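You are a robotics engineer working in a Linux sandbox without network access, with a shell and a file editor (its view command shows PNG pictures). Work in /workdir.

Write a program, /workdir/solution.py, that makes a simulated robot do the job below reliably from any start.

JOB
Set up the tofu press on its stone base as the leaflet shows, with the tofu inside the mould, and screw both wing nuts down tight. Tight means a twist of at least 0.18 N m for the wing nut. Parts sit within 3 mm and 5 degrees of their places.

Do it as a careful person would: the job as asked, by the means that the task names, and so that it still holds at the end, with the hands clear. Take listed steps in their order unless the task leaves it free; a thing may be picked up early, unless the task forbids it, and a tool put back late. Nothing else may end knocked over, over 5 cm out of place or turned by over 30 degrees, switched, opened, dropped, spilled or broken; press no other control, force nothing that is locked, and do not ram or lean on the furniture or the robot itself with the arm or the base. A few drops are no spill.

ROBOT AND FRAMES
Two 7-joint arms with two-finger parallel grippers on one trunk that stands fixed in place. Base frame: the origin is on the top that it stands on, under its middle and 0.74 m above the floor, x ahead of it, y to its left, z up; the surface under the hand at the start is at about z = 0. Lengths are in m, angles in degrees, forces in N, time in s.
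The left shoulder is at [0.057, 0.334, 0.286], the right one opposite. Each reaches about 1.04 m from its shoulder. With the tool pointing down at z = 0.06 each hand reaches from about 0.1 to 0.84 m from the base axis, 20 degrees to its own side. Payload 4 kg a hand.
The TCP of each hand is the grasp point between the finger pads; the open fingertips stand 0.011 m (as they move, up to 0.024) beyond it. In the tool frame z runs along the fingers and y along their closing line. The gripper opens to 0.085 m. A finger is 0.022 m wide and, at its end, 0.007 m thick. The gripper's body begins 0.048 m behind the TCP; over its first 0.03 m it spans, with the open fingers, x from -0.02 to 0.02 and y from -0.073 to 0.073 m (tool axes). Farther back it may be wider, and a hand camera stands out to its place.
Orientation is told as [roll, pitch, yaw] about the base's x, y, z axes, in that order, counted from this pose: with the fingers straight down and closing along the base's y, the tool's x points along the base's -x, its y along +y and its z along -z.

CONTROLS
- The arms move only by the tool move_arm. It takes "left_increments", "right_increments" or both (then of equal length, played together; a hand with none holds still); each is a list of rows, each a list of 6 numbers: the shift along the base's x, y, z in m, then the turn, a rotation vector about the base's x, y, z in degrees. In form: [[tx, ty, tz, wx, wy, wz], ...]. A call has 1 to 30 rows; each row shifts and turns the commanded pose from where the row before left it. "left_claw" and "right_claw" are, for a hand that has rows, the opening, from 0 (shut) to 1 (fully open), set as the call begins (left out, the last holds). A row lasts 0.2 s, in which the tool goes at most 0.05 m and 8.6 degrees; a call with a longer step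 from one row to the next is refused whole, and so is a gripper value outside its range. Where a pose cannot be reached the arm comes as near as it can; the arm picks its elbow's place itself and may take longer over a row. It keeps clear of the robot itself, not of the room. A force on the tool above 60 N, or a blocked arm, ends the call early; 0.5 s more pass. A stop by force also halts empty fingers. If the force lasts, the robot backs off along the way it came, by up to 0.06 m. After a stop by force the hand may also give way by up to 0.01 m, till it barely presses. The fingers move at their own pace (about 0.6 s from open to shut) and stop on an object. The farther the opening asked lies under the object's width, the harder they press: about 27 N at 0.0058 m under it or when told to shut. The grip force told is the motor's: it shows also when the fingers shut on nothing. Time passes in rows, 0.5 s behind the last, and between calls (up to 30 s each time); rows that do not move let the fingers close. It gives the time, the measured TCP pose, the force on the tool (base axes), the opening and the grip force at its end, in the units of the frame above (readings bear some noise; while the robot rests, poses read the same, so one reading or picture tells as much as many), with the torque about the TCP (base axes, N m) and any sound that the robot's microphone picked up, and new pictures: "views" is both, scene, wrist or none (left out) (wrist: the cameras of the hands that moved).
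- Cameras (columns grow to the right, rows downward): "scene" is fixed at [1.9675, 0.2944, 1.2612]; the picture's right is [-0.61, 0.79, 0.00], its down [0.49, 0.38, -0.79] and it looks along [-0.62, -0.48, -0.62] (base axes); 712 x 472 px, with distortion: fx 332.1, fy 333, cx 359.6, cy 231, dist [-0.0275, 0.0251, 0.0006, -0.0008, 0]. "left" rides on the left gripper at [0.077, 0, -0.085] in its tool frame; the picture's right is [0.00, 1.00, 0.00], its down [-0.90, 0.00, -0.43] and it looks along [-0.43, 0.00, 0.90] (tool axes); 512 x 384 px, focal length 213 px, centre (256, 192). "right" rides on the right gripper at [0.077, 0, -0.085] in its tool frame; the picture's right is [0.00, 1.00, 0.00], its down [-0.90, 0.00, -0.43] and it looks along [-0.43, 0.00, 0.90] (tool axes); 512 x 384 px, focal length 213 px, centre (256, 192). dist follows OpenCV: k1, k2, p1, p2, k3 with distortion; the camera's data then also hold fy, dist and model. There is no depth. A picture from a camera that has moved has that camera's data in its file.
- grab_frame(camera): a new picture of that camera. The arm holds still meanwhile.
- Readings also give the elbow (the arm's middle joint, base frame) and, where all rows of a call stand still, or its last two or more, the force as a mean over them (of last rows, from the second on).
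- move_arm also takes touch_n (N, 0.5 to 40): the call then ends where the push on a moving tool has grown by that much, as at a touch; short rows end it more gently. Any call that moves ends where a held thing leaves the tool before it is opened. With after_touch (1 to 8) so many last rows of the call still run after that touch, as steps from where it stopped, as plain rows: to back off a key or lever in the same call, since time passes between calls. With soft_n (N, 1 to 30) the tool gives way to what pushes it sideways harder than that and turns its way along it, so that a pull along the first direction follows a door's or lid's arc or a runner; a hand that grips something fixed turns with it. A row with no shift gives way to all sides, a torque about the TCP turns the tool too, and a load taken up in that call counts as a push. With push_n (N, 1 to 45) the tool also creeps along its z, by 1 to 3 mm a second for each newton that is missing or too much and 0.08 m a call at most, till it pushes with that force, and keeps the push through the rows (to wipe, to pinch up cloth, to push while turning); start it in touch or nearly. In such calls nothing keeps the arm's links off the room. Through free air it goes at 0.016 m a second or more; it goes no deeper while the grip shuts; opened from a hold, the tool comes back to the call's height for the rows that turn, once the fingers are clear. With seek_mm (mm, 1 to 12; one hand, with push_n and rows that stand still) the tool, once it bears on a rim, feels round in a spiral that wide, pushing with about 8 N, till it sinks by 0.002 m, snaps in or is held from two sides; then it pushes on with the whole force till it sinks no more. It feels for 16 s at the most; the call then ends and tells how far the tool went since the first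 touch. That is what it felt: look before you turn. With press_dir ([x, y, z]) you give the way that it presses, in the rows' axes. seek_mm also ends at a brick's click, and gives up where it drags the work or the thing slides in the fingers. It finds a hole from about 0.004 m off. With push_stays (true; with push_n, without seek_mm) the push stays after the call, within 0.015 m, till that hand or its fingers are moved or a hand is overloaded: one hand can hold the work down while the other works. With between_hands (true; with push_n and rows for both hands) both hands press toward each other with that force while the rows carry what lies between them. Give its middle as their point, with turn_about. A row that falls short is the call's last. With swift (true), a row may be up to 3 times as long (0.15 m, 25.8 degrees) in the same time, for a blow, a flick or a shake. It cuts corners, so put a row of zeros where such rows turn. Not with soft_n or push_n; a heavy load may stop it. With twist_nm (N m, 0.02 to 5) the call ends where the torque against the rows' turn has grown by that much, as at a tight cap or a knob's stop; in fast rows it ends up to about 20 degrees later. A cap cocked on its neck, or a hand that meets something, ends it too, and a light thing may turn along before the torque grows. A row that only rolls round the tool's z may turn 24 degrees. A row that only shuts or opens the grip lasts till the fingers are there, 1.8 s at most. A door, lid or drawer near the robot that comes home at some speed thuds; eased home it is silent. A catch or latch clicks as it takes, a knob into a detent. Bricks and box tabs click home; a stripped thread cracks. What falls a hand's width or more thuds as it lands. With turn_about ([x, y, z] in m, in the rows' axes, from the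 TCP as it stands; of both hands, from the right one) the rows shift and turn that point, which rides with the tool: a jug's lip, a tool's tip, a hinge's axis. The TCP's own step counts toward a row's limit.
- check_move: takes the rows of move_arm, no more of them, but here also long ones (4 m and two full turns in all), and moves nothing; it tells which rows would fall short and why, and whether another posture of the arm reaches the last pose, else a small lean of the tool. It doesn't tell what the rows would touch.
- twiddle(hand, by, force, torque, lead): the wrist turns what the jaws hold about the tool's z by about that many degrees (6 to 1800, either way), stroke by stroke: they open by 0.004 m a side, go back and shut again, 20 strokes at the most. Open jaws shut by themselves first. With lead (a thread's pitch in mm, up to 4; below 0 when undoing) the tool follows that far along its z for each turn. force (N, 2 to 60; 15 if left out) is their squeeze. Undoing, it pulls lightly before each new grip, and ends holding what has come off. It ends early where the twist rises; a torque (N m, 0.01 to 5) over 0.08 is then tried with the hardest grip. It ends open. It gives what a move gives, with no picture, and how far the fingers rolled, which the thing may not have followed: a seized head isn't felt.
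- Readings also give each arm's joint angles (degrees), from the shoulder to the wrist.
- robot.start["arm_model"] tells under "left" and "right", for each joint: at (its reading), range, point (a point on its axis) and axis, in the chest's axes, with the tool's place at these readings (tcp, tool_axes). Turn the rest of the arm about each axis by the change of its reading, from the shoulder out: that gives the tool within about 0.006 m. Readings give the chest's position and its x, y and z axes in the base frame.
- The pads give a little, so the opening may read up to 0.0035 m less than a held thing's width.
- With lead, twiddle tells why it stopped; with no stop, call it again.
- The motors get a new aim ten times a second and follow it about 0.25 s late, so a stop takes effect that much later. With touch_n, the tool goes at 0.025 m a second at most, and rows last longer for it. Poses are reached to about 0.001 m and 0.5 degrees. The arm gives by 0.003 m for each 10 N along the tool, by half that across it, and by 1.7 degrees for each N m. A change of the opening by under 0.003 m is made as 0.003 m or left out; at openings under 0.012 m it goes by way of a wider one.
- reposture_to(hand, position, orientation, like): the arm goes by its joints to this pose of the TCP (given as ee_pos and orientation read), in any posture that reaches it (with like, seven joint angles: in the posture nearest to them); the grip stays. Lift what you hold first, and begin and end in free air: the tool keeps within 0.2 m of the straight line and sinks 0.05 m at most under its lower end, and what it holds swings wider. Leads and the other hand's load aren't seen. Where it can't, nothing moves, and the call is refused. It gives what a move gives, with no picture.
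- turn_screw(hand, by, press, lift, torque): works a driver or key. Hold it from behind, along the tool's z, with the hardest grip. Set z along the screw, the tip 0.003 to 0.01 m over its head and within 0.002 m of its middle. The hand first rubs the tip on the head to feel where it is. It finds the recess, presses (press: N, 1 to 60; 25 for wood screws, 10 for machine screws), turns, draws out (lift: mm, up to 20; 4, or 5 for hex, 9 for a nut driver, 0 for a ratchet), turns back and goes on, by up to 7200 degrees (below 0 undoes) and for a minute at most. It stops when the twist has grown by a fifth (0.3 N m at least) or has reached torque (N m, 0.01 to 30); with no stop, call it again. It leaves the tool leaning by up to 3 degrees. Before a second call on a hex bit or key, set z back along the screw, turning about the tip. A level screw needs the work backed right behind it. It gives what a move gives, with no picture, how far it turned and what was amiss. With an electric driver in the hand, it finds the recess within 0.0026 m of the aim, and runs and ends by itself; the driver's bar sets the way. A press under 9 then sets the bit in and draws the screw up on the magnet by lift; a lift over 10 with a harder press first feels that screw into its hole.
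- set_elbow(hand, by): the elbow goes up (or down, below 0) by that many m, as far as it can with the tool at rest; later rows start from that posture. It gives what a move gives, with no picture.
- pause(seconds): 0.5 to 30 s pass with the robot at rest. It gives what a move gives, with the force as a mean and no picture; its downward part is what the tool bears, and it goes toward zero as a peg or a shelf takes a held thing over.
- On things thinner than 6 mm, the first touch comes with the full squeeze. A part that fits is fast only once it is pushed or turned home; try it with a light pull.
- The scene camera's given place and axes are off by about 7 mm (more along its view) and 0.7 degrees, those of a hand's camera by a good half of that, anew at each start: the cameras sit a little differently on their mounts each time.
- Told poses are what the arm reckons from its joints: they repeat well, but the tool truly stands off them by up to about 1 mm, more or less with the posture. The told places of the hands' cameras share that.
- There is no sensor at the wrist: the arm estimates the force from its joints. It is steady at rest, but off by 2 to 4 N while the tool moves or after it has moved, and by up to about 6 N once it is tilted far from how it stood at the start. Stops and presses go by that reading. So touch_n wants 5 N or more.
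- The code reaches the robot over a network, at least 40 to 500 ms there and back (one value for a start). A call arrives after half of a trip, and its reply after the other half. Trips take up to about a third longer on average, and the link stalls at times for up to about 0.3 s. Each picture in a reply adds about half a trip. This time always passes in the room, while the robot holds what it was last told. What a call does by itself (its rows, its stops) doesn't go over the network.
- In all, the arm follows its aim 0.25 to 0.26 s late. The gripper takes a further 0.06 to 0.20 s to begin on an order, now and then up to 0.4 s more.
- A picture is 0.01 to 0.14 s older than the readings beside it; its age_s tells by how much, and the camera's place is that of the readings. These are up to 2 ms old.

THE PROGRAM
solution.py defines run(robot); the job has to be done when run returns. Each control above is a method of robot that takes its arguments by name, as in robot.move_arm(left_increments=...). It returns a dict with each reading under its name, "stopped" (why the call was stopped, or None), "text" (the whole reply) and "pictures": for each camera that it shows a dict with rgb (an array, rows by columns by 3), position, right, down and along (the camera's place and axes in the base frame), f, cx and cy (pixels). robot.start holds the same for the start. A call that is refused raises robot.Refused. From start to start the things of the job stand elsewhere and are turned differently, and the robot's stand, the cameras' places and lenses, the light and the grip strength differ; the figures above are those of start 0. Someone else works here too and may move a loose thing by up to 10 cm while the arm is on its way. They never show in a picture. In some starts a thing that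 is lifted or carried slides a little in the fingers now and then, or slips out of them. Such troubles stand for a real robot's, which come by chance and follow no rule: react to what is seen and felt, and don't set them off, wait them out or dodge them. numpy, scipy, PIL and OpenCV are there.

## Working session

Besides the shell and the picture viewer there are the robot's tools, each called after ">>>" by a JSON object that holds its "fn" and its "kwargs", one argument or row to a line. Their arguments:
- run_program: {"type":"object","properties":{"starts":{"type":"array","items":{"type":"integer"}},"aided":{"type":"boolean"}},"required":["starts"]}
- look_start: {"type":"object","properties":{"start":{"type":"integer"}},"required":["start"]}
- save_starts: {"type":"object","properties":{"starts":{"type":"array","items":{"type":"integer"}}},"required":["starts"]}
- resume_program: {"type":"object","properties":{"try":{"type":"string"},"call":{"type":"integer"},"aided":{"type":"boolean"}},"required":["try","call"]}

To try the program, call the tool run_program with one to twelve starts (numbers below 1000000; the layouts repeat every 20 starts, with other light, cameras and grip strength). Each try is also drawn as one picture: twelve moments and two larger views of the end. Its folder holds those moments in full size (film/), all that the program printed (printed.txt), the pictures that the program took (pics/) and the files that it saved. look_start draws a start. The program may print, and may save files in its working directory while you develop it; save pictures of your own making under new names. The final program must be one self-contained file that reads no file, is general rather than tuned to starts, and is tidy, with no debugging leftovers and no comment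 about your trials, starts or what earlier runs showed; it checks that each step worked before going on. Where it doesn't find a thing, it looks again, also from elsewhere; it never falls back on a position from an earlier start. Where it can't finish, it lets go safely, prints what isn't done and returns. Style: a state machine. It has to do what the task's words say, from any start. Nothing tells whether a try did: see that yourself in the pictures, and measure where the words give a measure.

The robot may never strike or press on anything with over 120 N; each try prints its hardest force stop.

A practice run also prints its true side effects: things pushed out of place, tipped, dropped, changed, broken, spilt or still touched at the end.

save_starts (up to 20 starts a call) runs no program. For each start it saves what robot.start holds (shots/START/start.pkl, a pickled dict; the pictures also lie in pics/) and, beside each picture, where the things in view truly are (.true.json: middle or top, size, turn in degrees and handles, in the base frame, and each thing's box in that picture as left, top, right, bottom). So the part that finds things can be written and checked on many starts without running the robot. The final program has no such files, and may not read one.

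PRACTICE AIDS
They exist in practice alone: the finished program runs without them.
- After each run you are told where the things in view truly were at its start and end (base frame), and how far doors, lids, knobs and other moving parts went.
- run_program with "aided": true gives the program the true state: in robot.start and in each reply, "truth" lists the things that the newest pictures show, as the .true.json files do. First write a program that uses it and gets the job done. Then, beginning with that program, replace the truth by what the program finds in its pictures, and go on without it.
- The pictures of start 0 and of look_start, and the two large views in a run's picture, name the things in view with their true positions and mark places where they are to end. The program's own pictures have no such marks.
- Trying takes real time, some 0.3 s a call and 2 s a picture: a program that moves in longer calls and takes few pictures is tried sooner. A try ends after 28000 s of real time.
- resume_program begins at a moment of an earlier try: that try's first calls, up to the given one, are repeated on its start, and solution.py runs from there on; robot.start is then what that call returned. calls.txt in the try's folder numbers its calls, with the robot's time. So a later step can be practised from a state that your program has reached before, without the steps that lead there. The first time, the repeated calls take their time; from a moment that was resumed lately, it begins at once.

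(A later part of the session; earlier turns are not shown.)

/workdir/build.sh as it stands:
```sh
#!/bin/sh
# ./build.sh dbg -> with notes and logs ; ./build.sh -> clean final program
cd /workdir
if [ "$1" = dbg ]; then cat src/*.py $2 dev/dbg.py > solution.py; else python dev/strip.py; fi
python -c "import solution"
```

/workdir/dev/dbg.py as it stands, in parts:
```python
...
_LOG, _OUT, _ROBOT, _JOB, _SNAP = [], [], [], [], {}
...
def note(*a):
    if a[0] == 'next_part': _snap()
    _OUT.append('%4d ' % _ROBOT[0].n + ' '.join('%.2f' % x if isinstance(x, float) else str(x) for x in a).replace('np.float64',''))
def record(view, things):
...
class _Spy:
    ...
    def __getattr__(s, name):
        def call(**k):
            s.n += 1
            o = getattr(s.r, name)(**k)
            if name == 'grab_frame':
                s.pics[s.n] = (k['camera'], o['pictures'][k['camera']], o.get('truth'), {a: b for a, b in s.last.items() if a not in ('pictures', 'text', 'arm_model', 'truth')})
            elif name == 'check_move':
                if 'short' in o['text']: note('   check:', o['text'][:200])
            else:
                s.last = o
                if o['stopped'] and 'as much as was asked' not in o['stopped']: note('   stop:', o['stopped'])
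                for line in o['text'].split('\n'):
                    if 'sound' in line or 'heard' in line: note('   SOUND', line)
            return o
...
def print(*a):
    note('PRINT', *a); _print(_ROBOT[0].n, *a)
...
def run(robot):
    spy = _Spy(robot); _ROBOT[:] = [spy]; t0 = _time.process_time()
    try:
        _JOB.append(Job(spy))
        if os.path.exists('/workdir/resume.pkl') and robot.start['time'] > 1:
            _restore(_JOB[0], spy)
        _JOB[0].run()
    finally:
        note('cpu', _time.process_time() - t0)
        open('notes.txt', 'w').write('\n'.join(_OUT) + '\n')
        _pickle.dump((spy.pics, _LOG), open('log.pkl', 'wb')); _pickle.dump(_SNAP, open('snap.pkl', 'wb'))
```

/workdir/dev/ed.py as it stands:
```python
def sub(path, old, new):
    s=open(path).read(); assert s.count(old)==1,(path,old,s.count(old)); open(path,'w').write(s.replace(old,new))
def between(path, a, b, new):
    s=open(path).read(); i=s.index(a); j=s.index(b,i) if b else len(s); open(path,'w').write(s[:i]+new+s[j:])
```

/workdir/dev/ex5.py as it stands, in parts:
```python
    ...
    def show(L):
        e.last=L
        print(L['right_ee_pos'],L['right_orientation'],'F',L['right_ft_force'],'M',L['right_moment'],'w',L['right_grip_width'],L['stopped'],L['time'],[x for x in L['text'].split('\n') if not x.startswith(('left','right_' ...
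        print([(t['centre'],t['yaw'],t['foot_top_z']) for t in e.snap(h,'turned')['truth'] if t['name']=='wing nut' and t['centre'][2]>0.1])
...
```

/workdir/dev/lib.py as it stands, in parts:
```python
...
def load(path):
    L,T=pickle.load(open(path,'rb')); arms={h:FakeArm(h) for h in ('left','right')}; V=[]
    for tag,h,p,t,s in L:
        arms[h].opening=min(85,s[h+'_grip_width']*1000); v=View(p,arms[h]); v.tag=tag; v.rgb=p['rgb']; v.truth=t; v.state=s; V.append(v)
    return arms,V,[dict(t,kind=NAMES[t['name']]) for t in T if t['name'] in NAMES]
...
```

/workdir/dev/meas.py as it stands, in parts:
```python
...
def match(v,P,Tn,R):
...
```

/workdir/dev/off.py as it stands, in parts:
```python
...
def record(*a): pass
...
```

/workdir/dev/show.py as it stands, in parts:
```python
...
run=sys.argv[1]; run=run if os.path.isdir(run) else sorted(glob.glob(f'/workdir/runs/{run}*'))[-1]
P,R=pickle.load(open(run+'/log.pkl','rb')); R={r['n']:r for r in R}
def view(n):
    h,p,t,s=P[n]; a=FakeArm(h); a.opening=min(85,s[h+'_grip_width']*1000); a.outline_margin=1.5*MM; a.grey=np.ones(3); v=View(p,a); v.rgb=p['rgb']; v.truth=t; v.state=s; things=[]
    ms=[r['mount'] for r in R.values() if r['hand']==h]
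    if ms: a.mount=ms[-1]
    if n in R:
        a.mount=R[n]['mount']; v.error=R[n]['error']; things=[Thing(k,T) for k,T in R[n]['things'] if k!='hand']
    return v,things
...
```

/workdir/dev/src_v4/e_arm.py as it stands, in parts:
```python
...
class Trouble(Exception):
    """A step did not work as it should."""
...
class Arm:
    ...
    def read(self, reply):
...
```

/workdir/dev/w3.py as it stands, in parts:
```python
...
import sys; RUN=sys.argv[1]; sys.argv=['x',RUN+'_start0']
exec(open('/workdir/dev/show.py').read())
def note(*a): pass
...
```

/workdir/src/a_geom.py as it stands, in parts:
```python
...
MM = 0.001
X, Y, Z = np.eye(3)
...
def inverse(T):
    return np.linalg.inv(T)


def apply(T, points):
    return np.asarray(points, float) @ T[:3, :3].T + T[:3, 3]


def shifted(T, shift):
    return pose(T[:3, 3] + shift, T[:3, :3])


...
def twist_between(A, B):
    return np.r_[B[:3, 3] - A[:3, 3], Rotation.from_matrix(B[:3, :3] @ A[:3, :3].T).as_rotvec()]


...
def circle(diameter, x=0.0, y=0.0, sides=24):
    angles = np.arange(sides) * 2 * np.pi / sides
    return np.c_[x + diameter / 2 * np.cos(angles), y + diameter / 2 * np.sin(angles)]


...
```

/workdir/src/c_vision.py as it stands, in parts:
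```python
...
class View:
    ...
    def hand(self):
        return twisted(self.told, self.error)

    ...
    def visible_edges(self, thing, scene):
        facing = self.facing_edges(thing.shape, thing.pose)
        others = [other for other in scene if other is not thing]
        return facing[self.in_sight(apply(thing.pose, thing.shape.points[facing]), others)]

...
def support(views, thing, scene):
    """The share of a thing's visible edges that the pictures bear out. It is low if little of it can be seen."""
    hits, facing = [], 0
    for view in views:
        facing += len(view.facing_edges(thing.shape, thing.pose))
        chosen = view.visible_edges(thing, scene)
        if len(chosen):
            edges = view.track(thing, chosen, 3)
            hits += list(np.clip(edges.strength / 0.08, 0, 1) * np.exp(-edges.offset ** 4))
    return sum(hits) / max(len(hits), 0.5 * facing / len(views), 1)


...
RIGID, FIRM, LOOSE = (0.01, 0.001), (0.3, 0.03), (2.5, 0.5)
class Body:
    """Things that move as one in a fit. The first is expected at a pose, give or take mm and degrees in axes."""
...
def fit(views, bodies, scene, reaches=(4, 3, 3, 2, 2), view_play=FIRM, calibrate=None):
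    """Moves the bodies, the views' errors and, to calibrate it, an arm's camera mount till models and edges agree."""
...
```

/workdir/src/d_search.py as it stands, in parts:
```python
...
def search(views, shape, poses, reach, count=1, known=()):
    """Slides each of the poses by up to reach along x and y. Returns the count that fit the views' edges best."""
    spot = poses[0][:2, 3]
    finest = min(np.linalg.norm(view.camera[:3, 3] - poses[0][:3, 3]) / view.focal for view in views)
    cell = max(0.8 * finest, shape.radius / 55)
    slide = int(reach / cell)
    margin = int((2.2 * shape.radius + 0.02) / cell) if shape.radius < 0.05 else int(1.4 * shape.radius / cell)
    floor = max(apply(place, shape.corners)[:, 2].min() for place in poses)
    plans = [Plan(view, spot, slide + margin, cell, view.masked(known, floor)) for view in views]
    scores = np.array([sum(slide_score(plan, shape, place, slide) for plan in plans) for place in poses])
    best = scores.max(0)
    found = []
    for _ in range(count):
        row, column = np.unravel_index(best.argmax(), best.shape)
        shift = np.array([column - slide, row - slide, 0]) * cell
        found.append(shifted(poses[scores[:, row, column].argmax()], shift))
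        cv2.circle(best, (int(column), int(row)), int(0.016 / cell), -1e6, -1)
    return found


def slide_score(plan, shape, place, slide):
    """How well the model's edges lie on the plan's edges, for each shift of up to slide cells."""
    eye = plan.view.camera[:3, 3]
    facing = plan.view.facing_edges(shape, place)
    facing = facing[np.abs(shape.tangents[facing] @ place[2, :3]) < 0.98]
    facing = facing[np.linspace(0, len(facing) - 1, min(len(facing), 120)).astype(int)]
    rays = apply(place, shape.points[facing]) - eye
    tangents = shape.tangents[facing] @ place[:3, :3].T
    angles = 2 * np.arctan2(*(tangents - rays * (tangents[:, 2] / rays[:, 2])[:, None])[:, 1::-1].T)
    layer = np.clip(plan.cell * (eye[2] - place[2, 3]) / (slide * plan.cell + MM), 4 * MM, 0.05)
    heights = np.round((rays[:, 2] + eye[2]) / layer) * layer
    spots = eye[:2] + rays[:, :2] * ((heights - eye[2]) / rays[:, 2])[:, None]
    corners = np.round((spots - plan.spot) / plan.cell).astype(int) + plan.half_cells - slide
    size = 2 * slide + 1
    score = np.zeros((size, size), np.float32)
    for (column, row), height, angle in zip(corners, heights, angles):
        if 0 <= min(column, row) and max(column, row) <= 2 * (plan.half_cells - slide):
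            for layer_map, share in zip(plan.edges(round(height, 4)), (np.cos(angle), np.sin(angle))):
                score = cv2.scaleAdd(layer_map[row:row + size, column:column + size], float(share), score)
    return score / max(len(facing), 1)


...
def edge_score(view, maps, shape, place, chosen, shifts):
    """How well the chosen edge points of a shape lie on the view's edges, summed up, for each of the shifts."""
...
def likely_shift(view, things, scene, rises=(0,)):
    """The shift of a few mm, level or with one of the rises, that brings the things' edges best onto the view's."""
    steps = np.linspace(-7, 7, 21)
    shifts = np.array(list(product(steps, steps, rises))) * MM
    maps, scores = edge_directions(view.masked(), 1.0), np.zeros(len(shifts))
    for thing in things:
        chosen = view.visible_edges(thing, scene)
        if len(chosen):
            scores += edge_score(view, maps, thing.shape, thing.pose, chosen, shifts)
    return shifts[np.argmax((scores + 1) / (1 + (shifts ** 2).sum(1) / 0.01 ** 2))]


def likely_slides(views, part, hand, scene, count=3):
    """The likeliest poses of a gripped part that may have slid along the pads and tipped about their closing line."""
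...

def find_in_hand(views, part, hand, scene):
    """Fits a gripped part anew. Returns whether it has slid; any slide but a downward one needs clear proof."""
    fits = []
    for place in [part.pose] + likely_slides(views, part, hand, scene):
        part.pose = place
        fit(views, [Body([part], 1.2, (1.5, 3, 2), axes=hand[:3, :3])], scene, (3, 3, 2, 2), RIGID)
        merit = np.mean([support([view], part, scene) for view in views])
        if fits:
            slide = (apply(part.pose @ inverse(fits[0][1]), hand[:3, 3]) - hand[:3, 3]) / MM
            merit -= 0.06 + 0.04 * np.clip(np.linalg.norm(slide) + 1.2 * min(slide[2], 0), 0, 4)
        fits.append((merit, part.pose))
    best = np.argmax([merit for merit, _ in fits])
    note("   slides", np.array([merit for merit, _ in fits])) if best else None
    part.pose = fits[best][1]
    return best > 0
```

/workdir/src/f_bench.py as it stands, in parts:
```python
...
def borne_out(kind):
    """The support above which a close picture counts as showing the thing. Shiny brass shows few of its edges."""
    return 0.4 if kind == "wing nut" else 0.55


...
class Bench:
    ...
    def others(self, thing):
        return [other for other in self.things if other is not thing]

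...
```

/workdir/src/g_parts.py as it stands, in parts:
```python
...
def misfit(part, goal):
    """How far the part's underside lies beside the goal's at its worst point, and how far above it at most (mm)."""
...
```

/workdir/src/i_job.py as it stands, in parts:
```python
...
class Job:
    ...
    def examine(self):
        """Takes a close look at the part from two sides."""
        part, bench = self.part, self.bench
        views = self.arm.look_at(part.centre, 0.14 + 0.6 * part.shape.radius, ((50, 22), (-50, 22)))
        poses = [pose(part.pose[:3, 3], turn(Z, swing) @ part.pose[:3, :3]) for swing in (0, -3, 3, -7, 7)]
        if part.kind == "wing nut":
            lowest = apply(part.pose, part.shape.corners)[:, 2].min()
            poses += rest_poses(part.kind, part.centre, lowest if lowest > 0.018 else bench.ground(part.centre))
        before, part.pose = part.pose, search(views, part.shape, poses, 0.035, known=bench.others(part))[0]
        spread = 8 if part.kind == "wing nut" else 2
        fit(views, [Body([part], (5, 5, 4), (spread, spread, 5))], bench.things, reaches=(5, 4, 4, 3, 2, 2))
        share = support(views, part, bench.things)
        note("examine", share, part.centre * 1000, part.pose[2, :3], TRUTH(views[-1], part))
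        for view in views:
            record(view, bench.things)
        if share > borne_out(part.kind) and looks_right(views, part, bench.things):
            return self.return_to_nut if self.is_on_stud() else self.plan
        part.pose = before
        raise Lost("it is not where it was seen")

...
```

>>> {"fn": "run_program", "kwargs": {
  "starts": [3,6,8,15,16,17,42,44,45,47,49,50],
  "aided": true
}}

```text
start 3: the simulator could not run this start; take another

start 6: the simulator could not run this start; take another

start 8: the simulator could not run this start; take another

start 15: the simulator could not run this start; take another

start 16: the simulator could not run this start; take another

start 17: the simulator could not run this start; take another

start 42: the simulator could not run this start; take another

start 44: the simulator could not run this start; take another

start 45: the simulator could not run this start; take another

start 47: the program ran to its end; ended at 1806 s after 1014 calls; force stops 0; side effects: none; picture: runs/034_start47/film.png
truly, at the start (base frame, m): stone press base middle [0.515, 0.017, 0.076], turned -36.0 degrees; drain board middle [0.618, -0.279, 0.019], turned 94.0 degrees; block of tofu middle [0.509, -0.336, 0.023], turned 94.0 degrees; pressing board middle [0.428, -0.342, 0.024], turned 94.0 degrees; round pressure block middle [0.515, -0.207, 0.023], turned 121.0 degrees; press crossbar middle [0.525, 0.4, 0.02], turned -180.0 degrees; long mould board middle [0.54, 0.28, 0.035], turned 90.0 degrees; short mould board middle [0.64, 0.28, 0.035], turned 90.0 degrees; long mould board middle [0.49, 0.28, 0.035], turned 90.0 degrees; short mould board middle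 [0.59, 0.28, 0.035], turned 90.0 degrees; wing nut middle [0.39, -0.189, 0.014], turned 100.0 degrees; wing nut middle [0.436, 0.211, 0.014], turned -141.0 degrees; tofu press leaflet middle [0.248, -0.018, 0.133], turned 91.0 degrees; mould board tray middle [0.525, 0.315, 0.009], turned 90.0 degrees; tofu tray middle [0.538, -0.284, 0.007], turned 94.0 degrees
truly, at the end (base frame, m): stone press base middle [0.515, 0.017, 0.076], turned -36.0 degrees; drain board middle [0.516, 0.017, 0.036], turned 144.0 degrees; block of tofu middle [0.516, 0.017, 0.056], turned 144.0 degrees; pressing board middle [0.516, 0.017, 0.093], turned 144.0 degrees; round pressure block middle [0.516, 0.018, 0.102], turned 141.0 degrees; press crossbar middle [0.515, 0.016, 0.127], turned 144.0 degrees; long mould board middle [0.496, -0.011, 0.06], turned 144.0 degrees; short mould board middle [0.471, 0.049, 0.06], turned 55.0 degrees; long mould board middle [0.535, 0.045, 0.06], turned 144.0 degrees; short mould board middle [0.56, -0.015, 0.06], turned 55.0 degrees; wing nut middle [0.431, 0.078, 0.146], turned 58.0 degrees; wing nut middle [0.599, -0.044, 0.146], turned -174.0 degrees; patchwork cloth middle [0.321, 0.583, 0.024], its own corners [[0.318, 0.595, 0.006], [0.35, 0.699, 0.006], [0.291, 0.546, 0.031], [0.352, 0.53, 0.014]], 15% lying open; flat bamboo basket middle [0.345, 0.595, 0.018], turned 90.0 degrees; mould board tray middle [0.525, 0.315, 0.009], turned 90.0 degrees; tofu tray middle [0.538, -0.284, 0.007], turned 94.0 degrees
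1014 The press is set up and both nuts are tight.

start 49: the program ran to its end; ended at 2033 s after 976 calls; force stops 0; side effects: none; picture: runs/034_start49/film.png
truly, at the start (base frame, m): stone press base middle [0.522, 0.015, 0.076], turned -62.0 degrees; drain board middle [0.574, -0.282, 0.019], turned 91.0 degrees; block of tofu middle [0.463, -0.335, 0.023], turned 91.0 degrees; pressing board middle [0.376, -0.216, 0.024], turned -92.0 degrees; round pressure block middle [0.477, -0.214, 0.023], turned -2.0 degrees; press crossbar middle [0.45, 0.406, 0.02], turned -180.0 degrees; long mould board middle [0.49, 0.28, 0.035], turned 90.0 degrees; short mould board middle [0.59, 0.28, 0.035], turned 90.0 degrees; long mould board middle [0.44, 0.28, 0.035], turned 90.0 degrees; short mould board middle [0.54, 0.28, 0.035], turned 90.0 degrees; wing nut middle [0.272, -0.292, 0.009], turned 71.0 degrees; wing nut middle [0.34, 0.326, 0.014], turned 10.0 degrees; mould board tray middle [0.475, 0.315, 0.009], turned 90.0 degrees; tofu tray middle [0.494, -0.284, 0.007], turned 91.0 degrees; tofu press leaflet middle [0.189, 0.013, 0.133], turned 88.0 degrees; patchwork cloth middle [0.271, 0.583, 0.024], its own corners [[0.268, 0.595, 0.006], [0.3, 0.699, 0.006], [0.241, 0.546, 0.031], [0.302, 0.53, 0.014]], 15% lying open
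truly, at the end (base frame, m): stone press base middle [0.522, 0.015, 0.076], turned -62.0 degrees; drain board middle [0.523, 0.015, 0.036], turned 118.0 degrees; pressing board middle [0.524, 0.016, 0.092], turned -62.0 degrees; round pressure block middle [0.524, 0.016, 0.102], turned 7.0 degrees; press crossbar middle [0.522, 0.015, 0.127], turned 118.0 degrees; long mould board middle [0.553, 0.031, 0.06], turned 118.0 degrees; short mould board middle [0.549, -0.033, 0.06], turned 28.0 degrees; long mould board middle [0.493, -0.001, 0.06], turned 118.0 degrees; short mould board middle [0.497, 0.064, 0.06], turned 28.0 degrees; wing nut middle [0.473, 0.107, 0.146], turned 39.0 degrees; wing nut middle [0.57, -0.077, 0.146], turned -46.0 degrees; patchwork cloth middle [0.271, 0.583, 0.024], its own corners [[0.268, 0.595, 0.006], [0.3, 0.699, 0.006], [0.241, 0.546, 0.031], [0.302, 0.53, 0.014]], 15% lying open; flat bamboo basket middle [0.295, 0.595, 0.018], turned 90.0 degrees; mould board tray middle [0.475, 0.315, 0.009], turned 90.0 degrees; tofu tray middle [0.494, -0.284, 0.007], turned 91.0 degrees
70 drain board: it is no longer where it was seen
96 drain board: the press is no longer where it was seen
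976 The press is set up and both nuts are tight.

start 50: the program ran to its end; ended at 1877 s after 1025 calls; force stops 0; side effects: none; picture: runs/034_start50/film.png
truly, at the start (base frame, m): stone press base middle [0.536, 0.008, 0.076], turned 2.0 degrees; drain board middle [0.609, -0.268, 0.019], turned 89.0 degrees; block of tofu middle [0.496, -0.317, 0.023], turned 89.0 degrees; pressing board middle [0.415, -0.316, 0.024], turned 89.0 degrees; round pressure block middle [0.511, -0.168, 0.023], turned -144.0 degrees; press crossbar middle [0.603, 0.413, 0.02], turned -11.0 degrees; long mould board middle [0.54, 0.28, 0.035], turned 90.0 degrees; short mould board middle [0.64, 0.28, 0.035], turned 90.0 degrees; long mould board middle [0.49, 0.28, 0.035], turned 90.0 degrees; short mould board middle [0.59, 0.28, 0.035], turned 90.0 degrees; wing nut middle [0.301, -0.316, 0.009], turned 174.0 degrees; wing nut middle [0.438, 0.355, 0.014], turned 26.0 degrees; tofu press leaflet middle [0.242, 0.043, 0.133], turned 89.0 degrees; mould board tray middle [0.525, 0.315, 0.009], turned 90.0 degrees; tofu tray middle [0.529, -0.267, 0.007], turned 89.0 degrees
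truly, at the end (base frame, m): stone press base middle [0.536, 0.009, 0.076], turned 2.0 degrees; drain board middle [0.536, 0.008, 0.036], turned 2.0 degrees; pressing board middle [0.535, 0.008, 0.093], turned 3.0 degrees; round pressure block middle [0.536, 0.008, 0.102], turned -135.0 degrees; press crossbar middle [0.535, 0.008, 0.127], turned 2.0 degrees; long mould board middle [0.535, 0.042, 0.06], turned -178.0 degrees; short mould board middle [0.591, 0.01, 0.06], turned 92.0 degrees; long mould board middle [0.538, -0.026, 0.06], turned -178.0 degrees; short mould board middle [0.482, 0.006, 0.06], turned 93.0 degrees; wing nut middle [0.64, 0.013, 0.146], turned -92.0 degrees; wing nut middle [0.432, 0.005, 0.146], turned -43.0 degrees; patchwork cloth middle [0.32, 0.583, 0.024], its own corners [[0.317, 0.595, 0.006], [0.35, 0.699, 0.006], [0.291, 0.547, 0.031], [0.352, 0.53, 0.014]], 15% lying open; flat bamboo basket middle [0.345, 0.595, 0.018], turned 90.0 degrees; mould board tray middle [0.525, 0.315, 0.009], turned 90.0 degrees; tofu tray middle [0.529, -0.267, 0.007], turned 89.0 degrees
1025 The press is set up and both nuts are tight.
```

```bash
cd /workdir; ls runs | grep 034; df -h /workdir /tmp | cat; free -g; du -sh runs; ls -la runs/034_start3 2>/dev/null | head; ./s 034 2>/dev/null
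```

```text
034_start15
034_start16
034_start17
034_start3
034_start42
034_start44
034_start45
034_start47
034_start49
034_start50
034_start6
034_start8
Filesystem      Size  Used Avail Use% Mounted on
/dev/vda        252G   13G   69G  16% /
/dev/vda        252G   13G   69G  16% /
               total        used        free      shared  buff/cache   available
Mem:               3           0           3           0           0           3
Swap:              0           0           0
12G	runs
total 172
drwxr-xr-x  4 agent agent   4096 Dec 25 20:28 .
drwxr-xr-x 93 agent agent   4096 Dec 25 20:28 ..
drwxr-xr-x  2 agent agent  36864 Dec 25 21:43 .link
drwxr-xr-x  2 agent agent  20480 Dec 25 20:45 pics
-rw-r--r--  1 agent agent    155 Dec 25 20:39 printed.txt
-rw-r--r--  1 agent agent 100919 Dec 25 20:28 solution.py
== 034_start3  insp,  chk,  unt,  rise,  slid,  nudge, blocked:   fin
== 034_start6  insp,  chk,  unt,  rise,  slid,  nudge, blocked:   fin
== 034_start8  insp,  chk,  unt,  rise,  slid,  nudge, blocked:   fin
== 034_start15  insp,  chk,  unt,  rise,  slid,  nudge, blocked:   fin
== 034_start16  insp,  chk,  unt,  rise,  slid,  nudge, blocked:   fin
== 034_start17  insp,  chk,  unt,  rise,  slid,  nudge, blocked:   fin
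== 034_start42  insp,  chk,  unt,  rise,  slid,  nudge, blocked:   fin
== 034_start44  insp,  chk,  unt,  rise,  slid,  nudge, blocked:   fin
== 034_start45  insp,  chk,  unt,  rise,  slid,  nudge, blocked:   fin
== 034_start47 11 insp, 4 chk, 1 unt, 1 rise, 0 slid, 2 nudge, blocked:  1 fin
1014 The press is set up and both nuts are tight.
== 034_start49 11 insp, 1 chk, 1 unt, 1 rise, 3 slid, 0 nudge, blocked:  1 fin
 70 drain board: it is no longer where it was seen
 96 drain board: the press is no longer where it was seen
 976 The press is set up and both nuts are tight.
== 034_start50 11 insp, 0 chk, 0 unt, 0 rise, 1 slid, 0 nudge, blocked: longb:11 cross:6 cross:5  1 fin
1025 The press is set up and both nuts are tight.
```

```bash
cd /workdir && for s in 3 6 8 15 16 17 42 44 45 47 49 50; do d=runs/034_start$s; echo "$s: $(ls $d | tr '\n' ' ') | pics $(ls $d/pics | wc -l) first $(ls -tr --time-style=+%H:%M -l $d/pics | sed -n 2p | awk '{print $6}') last $(ls -t --time-style=+%H:%M -l $d/pics | sed -n 2p | awk '{print $6,$7}')"; cut -c1-150 $d/printed.txt | head -3; done; ps aux --sort=-rss | head -5 | cut -c1-150; du -sh runs/* | sort -h | tail -3
```

```text
3: pics printed.txt solution.py  | pics 618 first 00:00 last 00:00 000_left.json
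475 block: the right hand did not reach its goal (stopped in row 6 (right hand): the held thing left the tool; the commanded pose is now the measured 
6: pics printed.txt solution.py  | pics 616 first 00:00 last 00:00 000_left.json
711 wing nut: it does not stay on the stud
8: pics printed.txt solution.py  | pics 554 first 00:00 last 00:00 000_left.json
609 wing nut: the left hand did not reach its goal (stopped in row 5 (left hand): the held thing left the tool; the commanded pose is now the measured
15: pics printed.txt solution.py  | pics 604 first 00:00 last 00:00 000_left.json
16: pics printed.txt solution.py  | pics 178 first 00:00 last 00:00 000_left.json
73 drain board: the fingers met something
100 drain board: the press is no longer where it was seen
172 tofu: the press is no longer where it was seen
17: pics printed.txt solution.py  | pics 608 first 00:00 last 00:00 000_left.json
42: pics printed.txt solution.py  | pics 608 first 00:00 last 00:00 000_left.json
44: pics printed.txt solution.py  | pics 256 first 00:00 last 00:00 000_left.json
317 short board: the left hand did not reach its goal (stopped in row 11 (left hand): the held thing left the tool; the commanded pose is now the meas
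45: pics printed.txt solution.py  | pics 608 first 00:00 last 00:00 000_left.json
47: calls.txt film film.png log.pkl notes.txt pics printed.txt snap.pkl solution.py  | pics 670 first 00:00 last 00:00 000_left.json
1014 The press is set up and both nuts are tight.
49: calls.txt film film.png log.pkl notes.txt pics printed.txt snap.pkl solution.py  | pics 628 first 00:00 last 00:00 000_left.json
70 drain board: it is no longer where it was seen
96 drain board: the press is no longer where it was seen
976 The press is set up and both nuts are tight.
50: calls.txt film film.png log.pkl notes.txt pics printed.txt snap.pkl solution.py  | pics 710 first 00:00 last 00:00 000_left.json
1025 The press is set up and both nuts are tight.
USER       PID %CPU %MEM    VSZ   RSS TTY      STAT START   TIME COMMAND
root         1  0.6  0.3  66324 14148 ?        S<Ll 14:22   3:00 /process_api --firecracker-init --addr 0.0.0.0:2024 --max-ws-buffer-size 32768 --bloc
agent    20405  0.0  0.1   7112  4232 ?        R    21:51   0:00 ps aux --sort=-rss
agent      443  0.0  0.0   6040  3492 ?        Ss   14:22   0:00 bash /dev/fd/3
335M	runs/032_start13
343M	runs/032_start14
413M	runs/032_start3
```

```bash
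cd /workdir; cat > /tmp/e.py <<'E'
exec(open('/workdir/dev/ed.py').read())
D='src/d_search.py'
between(D,'    scores = np.array([sum(slide_score','def slide_score','''    best = np.full((2 * slide + 1,) * 2, -np.inf, np.float32)
    which = np.zeros(best.shape, int)
    for number, place in enumerate(poses):
        score = sum(slide_score(plan, shape, place, slide) for plan in plans)
        which[score > best] = number
        best = np.maximum(best, score)
    found = []
    for _ in range(count):
        row, column = np.unravel_index(best.argmax(), best.shape)
        found.append(shifted(poses[which[row, column]], np.array([column - slide, row - slide, 0]) * cell))
        cv2.circle(best, (int(column), int(row)), int(0.016 / cell), -1e6, -1)
    return found


''')
between(D,'    for thing in things:\n        chosen = view.visible_edges(thing, scene)\n        if len(chosen):\n            scores +=','    return shifts[np.argmax','''    for thing in things:
        chosen = view.visible_edges(thing, scene)[::2]
        for first in range(0, len(chosen), 50):
            scores += edge_score(view, maps, thing.shape, thing.pose, chosen[first:first + 50], shifts)
''')
sub('dev/dbg.py',"o['pictures'][k['camera']], o.get('truth')","{a: b for a, b in o['pictures'][k['camera']].items() if a != 'rgb'}, o.get('truth')")
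sub('dev/dbg.py',"note('cpu', _time.process_time() - t0)","note('cpu', _time.process_time() - t0, 'MB', __import__('resource').getrusage(0).ru_maxrss / 1e3)")
sub('dev/dbg.py',"    _OUT.append('%4d ' % _ROBOT[0].n + ' '.join('%.2f' % x if isinstance(x, float) else str(x) for x in a).replace('np.float64',''))",
"    with open('notes.txt', 'a') as f: f.write('%4d ' % _ROBOT[0].n + ' '.join('%.2f' % x if isinstance(x, float) else str(x) for x in a).replace('np.float64','') + '\\n')")
sub('dev/dbg.py',"        open('notes.txt', 'w').write('\\n'.join(_OUT) + '\\n')\n","")
sub('dev/show.py',"P,R=pickle.load(open(run+'/log.pkl','rb')); R={r['n']:r for r in R}\n","""def open_run(run):
    global P,R,FILES
    P,R=pickle.load(open(run+'/log.pkl','rb')); R={r['n']:r for r in R}
    FILES=dict(zip(P,sorted(glob.glob(run+'/pics/*[tf]t.png')+glob.glob(run+'/pics/*_right.png'),key=lambda f:int(os.path.basename(f).split('_')[0]))[-len(P):]))
open_run(run)
""")
sub('dev/show.py',"    h,p,t,s=P[n]; a=","    h,p,t,s=P[n]; p=dict(p,rgb=cv2.imread(FILES[n])[:,:,::-1]) if 'rgb' not in p else p; a=")
E
python /tmp/e.py; python - <<'E'
import sys; sys.argv=['x','034_start49']
exec(open('/workdir/dev/show.py').read())
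print(len(FILES),len(P),max(np.abs(cv2.imread(FILES[n])[:,:,::-1].astype(int)-P[n][1]['rgb']).max() for n in list(P)[::20]))
E
rm -rf runs/0[0-2][0-9]_* 2>/dev/null --one-file-system -I </dev/null; ./n 034_start49 0 135 "$(cat X)|stray|stroke|twists" | cut -c1-150 | grep -vE "board 0|tofu \[|nut \[|block \[|bar \[|board \[|leaflet|tray"; S=2 python dev/show.py 034_start49 95 96
```

```text
311 311 0
 0 get_bearings drain board
 12 base 0.85
 30 cal [(0.78), (0.79), (0.81), (0.83), (0.79), (0.85)] [3. 0.49 -3.46 -4.05 -4.57 7.68]
 30 get_bearings drain board
 41 base 0.82
 59 cal [(0.83), (0.85), (0.77), (0.82), (0.8), (0.83)] [-3.65 -1.11 10.9 3.14 -1.78 -0.26]
 67 examine 0.81 [574.86 -282.03 18.2] [0. 0. 1.] T[-1 0 1]/0
 67 plan [('right', 'fit', 0.0, 42, [521, 15, 21])]
 70 PRINT drain board: it is no longer where it was seen
 78 examine 0.57 [564.09 -258.43 17.92] [-0. 0.01 1.] T[-2 14 1]/0
 78 plan [('right', 'fit', 0.0, 42, [521, 15, 21])]
 85 pick 0.59 [0.34 -0.1 0.69] 14.10 35.10 [0. 1.7 0.1] T[-2 15 1]/0
 91 spot [548 171 181] [-0.16 -0.74 -0.65]
 93 slides [0.22 0.08 0.19 0.22]
 93 watch [0.24 0.32 0.12 0.5] chg [6.8 -0.2 1.8 0.1 9.4 0.2] err [10.7 0.7 28.9 0.1 -9.4 0.] F -1 T[-6 8 10]/25
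 96 PRINT drain board: the press is no longer where it was seen
 96 find_press drain board
 115 spot [556 215 218] [-0.13 -0.74 -0.66]
 117 slides [0.23 0.29 0.28 0.13]
 117 watch [0.37 0.36 0.15 0.79] chg [7.4 -0.2 -1.8 -0.5 10.4 -0.2] err [7.2 1.5 30.8 -0.5 -10.6 0.3] F 1 T[-4 5 8]/16
 120 slides [0.36 0.54 0.33 0.2]
 120 watch [0.8 0.81 0.14 0.78] chg [6.1 0.6 -7.9 0.8 4.9 0.] err [8.5 -0.5 19.3 0.7 -4.8 -0.] F 2 T[-1 0 0]/5
 123 watch [0.83 0.84 0.22 0.77] chg [-0. 0. 0. -0. 0. 0.] err [0.4 0.1 12.3 0.1 -0. -0.1] F 0 T[-1 0 0]/0
 126 watch [0.83 0.82 0.24 0.78] chg [-0. 0. 0. -0. -0. 0.] err [0.6 0.1 10. 0.1 -0.1 -0.1] F 0 T[-2 0 1]/0
 129 watch [0.83 0.79 0.32 0.79] chg [0. 0. -0. 0. 0. -0.] err [-0.1 -0.4 7.7 0.2 -0. -0.2] F 0 T[-2 -1 1]/0
 132 watch [0.82 0.81 0.32 0.78] chg [0.2 -0.1 -0.2 0.1 0.2 -0.] err [0.7 0.3 3. 0.2 -0.1 -0.2] F -2 T[-2 0 1]/0
 135 watch [0.78 0.82 0.27 0.74] chg [0. -0. -0. 0. -0. 0.] err [-0.3 -0.5 0.1 0. 0. -0.1] F 2 T[-2 0 1]/0
```

View /workdir/v/s.png

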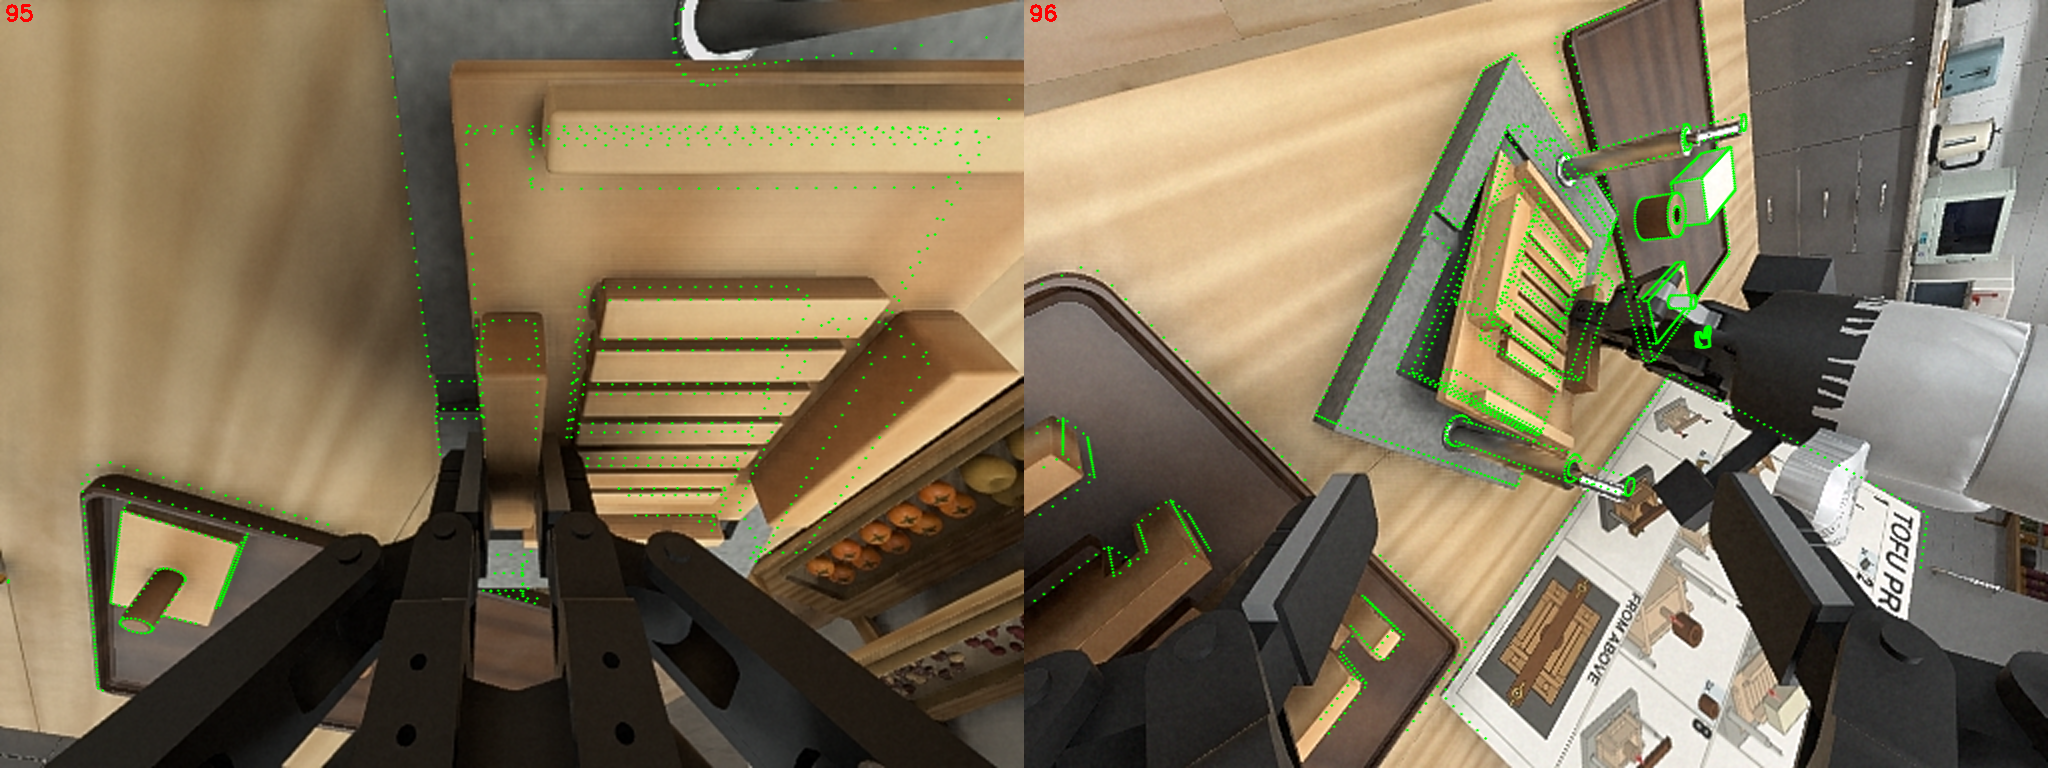

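```bash
cd /workdir && python - <<'E'
import glob,re,collections,numpy as np
S=collections.defaultdict(list); X=collections.defaultdict(list)
for f in glob.glob('/workdir/runs/03[024]_*/notes.txt'):
    kind=''
    for l in open(f,errors='ignore'):
        m=re.match(r" *\d+ (\w+) \['(.*)'\]",l)
        if m: kind=m[2]
        m=re.search(r'watch \[([^]]*)\].*T\[([^]]*)\]',l)
        if m and np.abs(np.array(m[2].split(),float)).max()<=2: s=np.array(m[1].split(),float); S[kind].append((max(s[:2]),s[:2].mean()))
        m=re.search(r'examine (0\.\d+).*T\[([^]]*)\]',l)
        if m: X[kind,np.abs(np.array(m[2].split(),float)).max()<=3].append(float(m[1]))
for k,v in S.items(): print(k,len(v),np.percentile(v,[0,1,5,50],axis=0).T.round(2).tolist(), 'examine ok',np.percentile(X[k,True],[0,5,50]).round(2),'wrong',sorted(X[k,False])[-4:])
E
```

```text
drain board 190 [[0.68, 0.72, 0.74, 0.81], [0.49, 0.5, 0.55, 0.8]] examine ok [0.78 0.79 0.8 ] wrong [0.57]
tofu 146 [[0.58, 0.59, 0.65, 0.75], [0.52, 0.58, 0.61, 0.7]] examine ok [0.71 0.75 0.89] wrong []
long board 642 [[0.65, 0.68, 0.7, 0.78], [0.62, 0.63, 0.67, 0.75]] examine ok [0.7  0.72 0.78] wrong []
short board 677 [[0.64, 0.72, 0.76, 0.89], [0.59, 0.67, 0.72, 0.81]] examine ok [0.62 0.66 0.78] wrong []
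pressing board 185 [[0.41, 0.44, 0.55, 0.76], [0.4, 0.42, 0.51, 0.68]] examine ok [0.76 0.77 0.82] wrong [0.24, 0.33, 0.37, 0.37]
block 123 [[0.56, 0.68, 0.76, 0.85], [0.43, 0.53, 0.65, 0.74]] examine ok [0.85 0.87 0.9 ] wrong []
crossbar 377 [[0.49, 0.7, 0.74, 0.85], [0.48, 0.6, 0.68, 0.76]] examine ok [0.84 0.85 0.89] wrong []
wing nut 241 [[0.5, 0.52, 0.54, 0.61], [0.43, 0.44, 0.47, 0.56]] examine ok [0.39 0.47 0.6 ] wrong [0.32, 0.33]
```

```bash
cd /workdir && cat > /tmp/e.py <<'E'
exec(open('/workdir/dev/ed.py').read())
J,H,G,D,C,A,F=['src/'+f+'.py' for f in ('i_job','h_pilot','g_parts','d_search','c_vision','e_arm','f_bench')]
between(D,'def find_in_hand',None,'''def find_in_hand(views, part, hand, scene, rounds=4):
    """Fits a gripped part anew. Returns whether it has slid; any slide but a downward one needs clear proof."""
    fits = []
    for place in [part.pose] + likely_slides(views, part, hand, scene):
        part.pose = place
        fit(views, [Body([part], 1.2, (1.5, 3, 2), axes=hand[:3, :3])], scene, (3, 3, 2, 2), RIGID)
        merit = np.mean([support([view], part, scene) for view in views])
        if fits:
            trust, unslid = min(fits[0][0] / 0.55, 1) ** 2, fits[0][1]
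            slide = (apply(part.pose @ inverse(unslid), hand[:3, 3]) - hand[:3, 3]) / MM
            merit -= trust * (0.06 + 0.04 * np.clip(np.linalg.norm(slide) + 1.2 * min(slide[2], 0), 0, 4))
        fits.append((merit, part.pose))
    best = np.argmax([merit for merit, _ in fits])
    note("   slides", np.array([merit for merit, _ in fits])) if best else None
    part.pose = fits[best][1]
    if best and rounds > 1:
        find_in_hand(views, part, hand, scene, rounds - 1)
    return best > 0
''')
sub(J,'''        before, part.pose = part.pose, search(views, part.shape, poses, 0.035, known=bench.others(part))[0]
''','''        before = part.pose
        for _ in range(2):
            part.pose = search(views, part.shape, poses, 0.035, known=bench.others(part))[0]
            poses = [shifted(place, twist_between(before, part.pose)[:3] * (1, 1, 0)) for place in poses]
''')
sub(J,'''        for view in views:
            record(view, scene)
        return misfit(part, self.goal)''','''        for view in views:
            record(view, scene)
        if max(support([view], part, scene) for view in views) < borne_out(part.kind) - 0.12:
            raise Trouble("it is not seen between the fingers")
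        return misfit(part, self.goal)''')
E
python /tmp/e.py; ./build.sh dbg && python -c "import solution"
```

```text
(no output)
```

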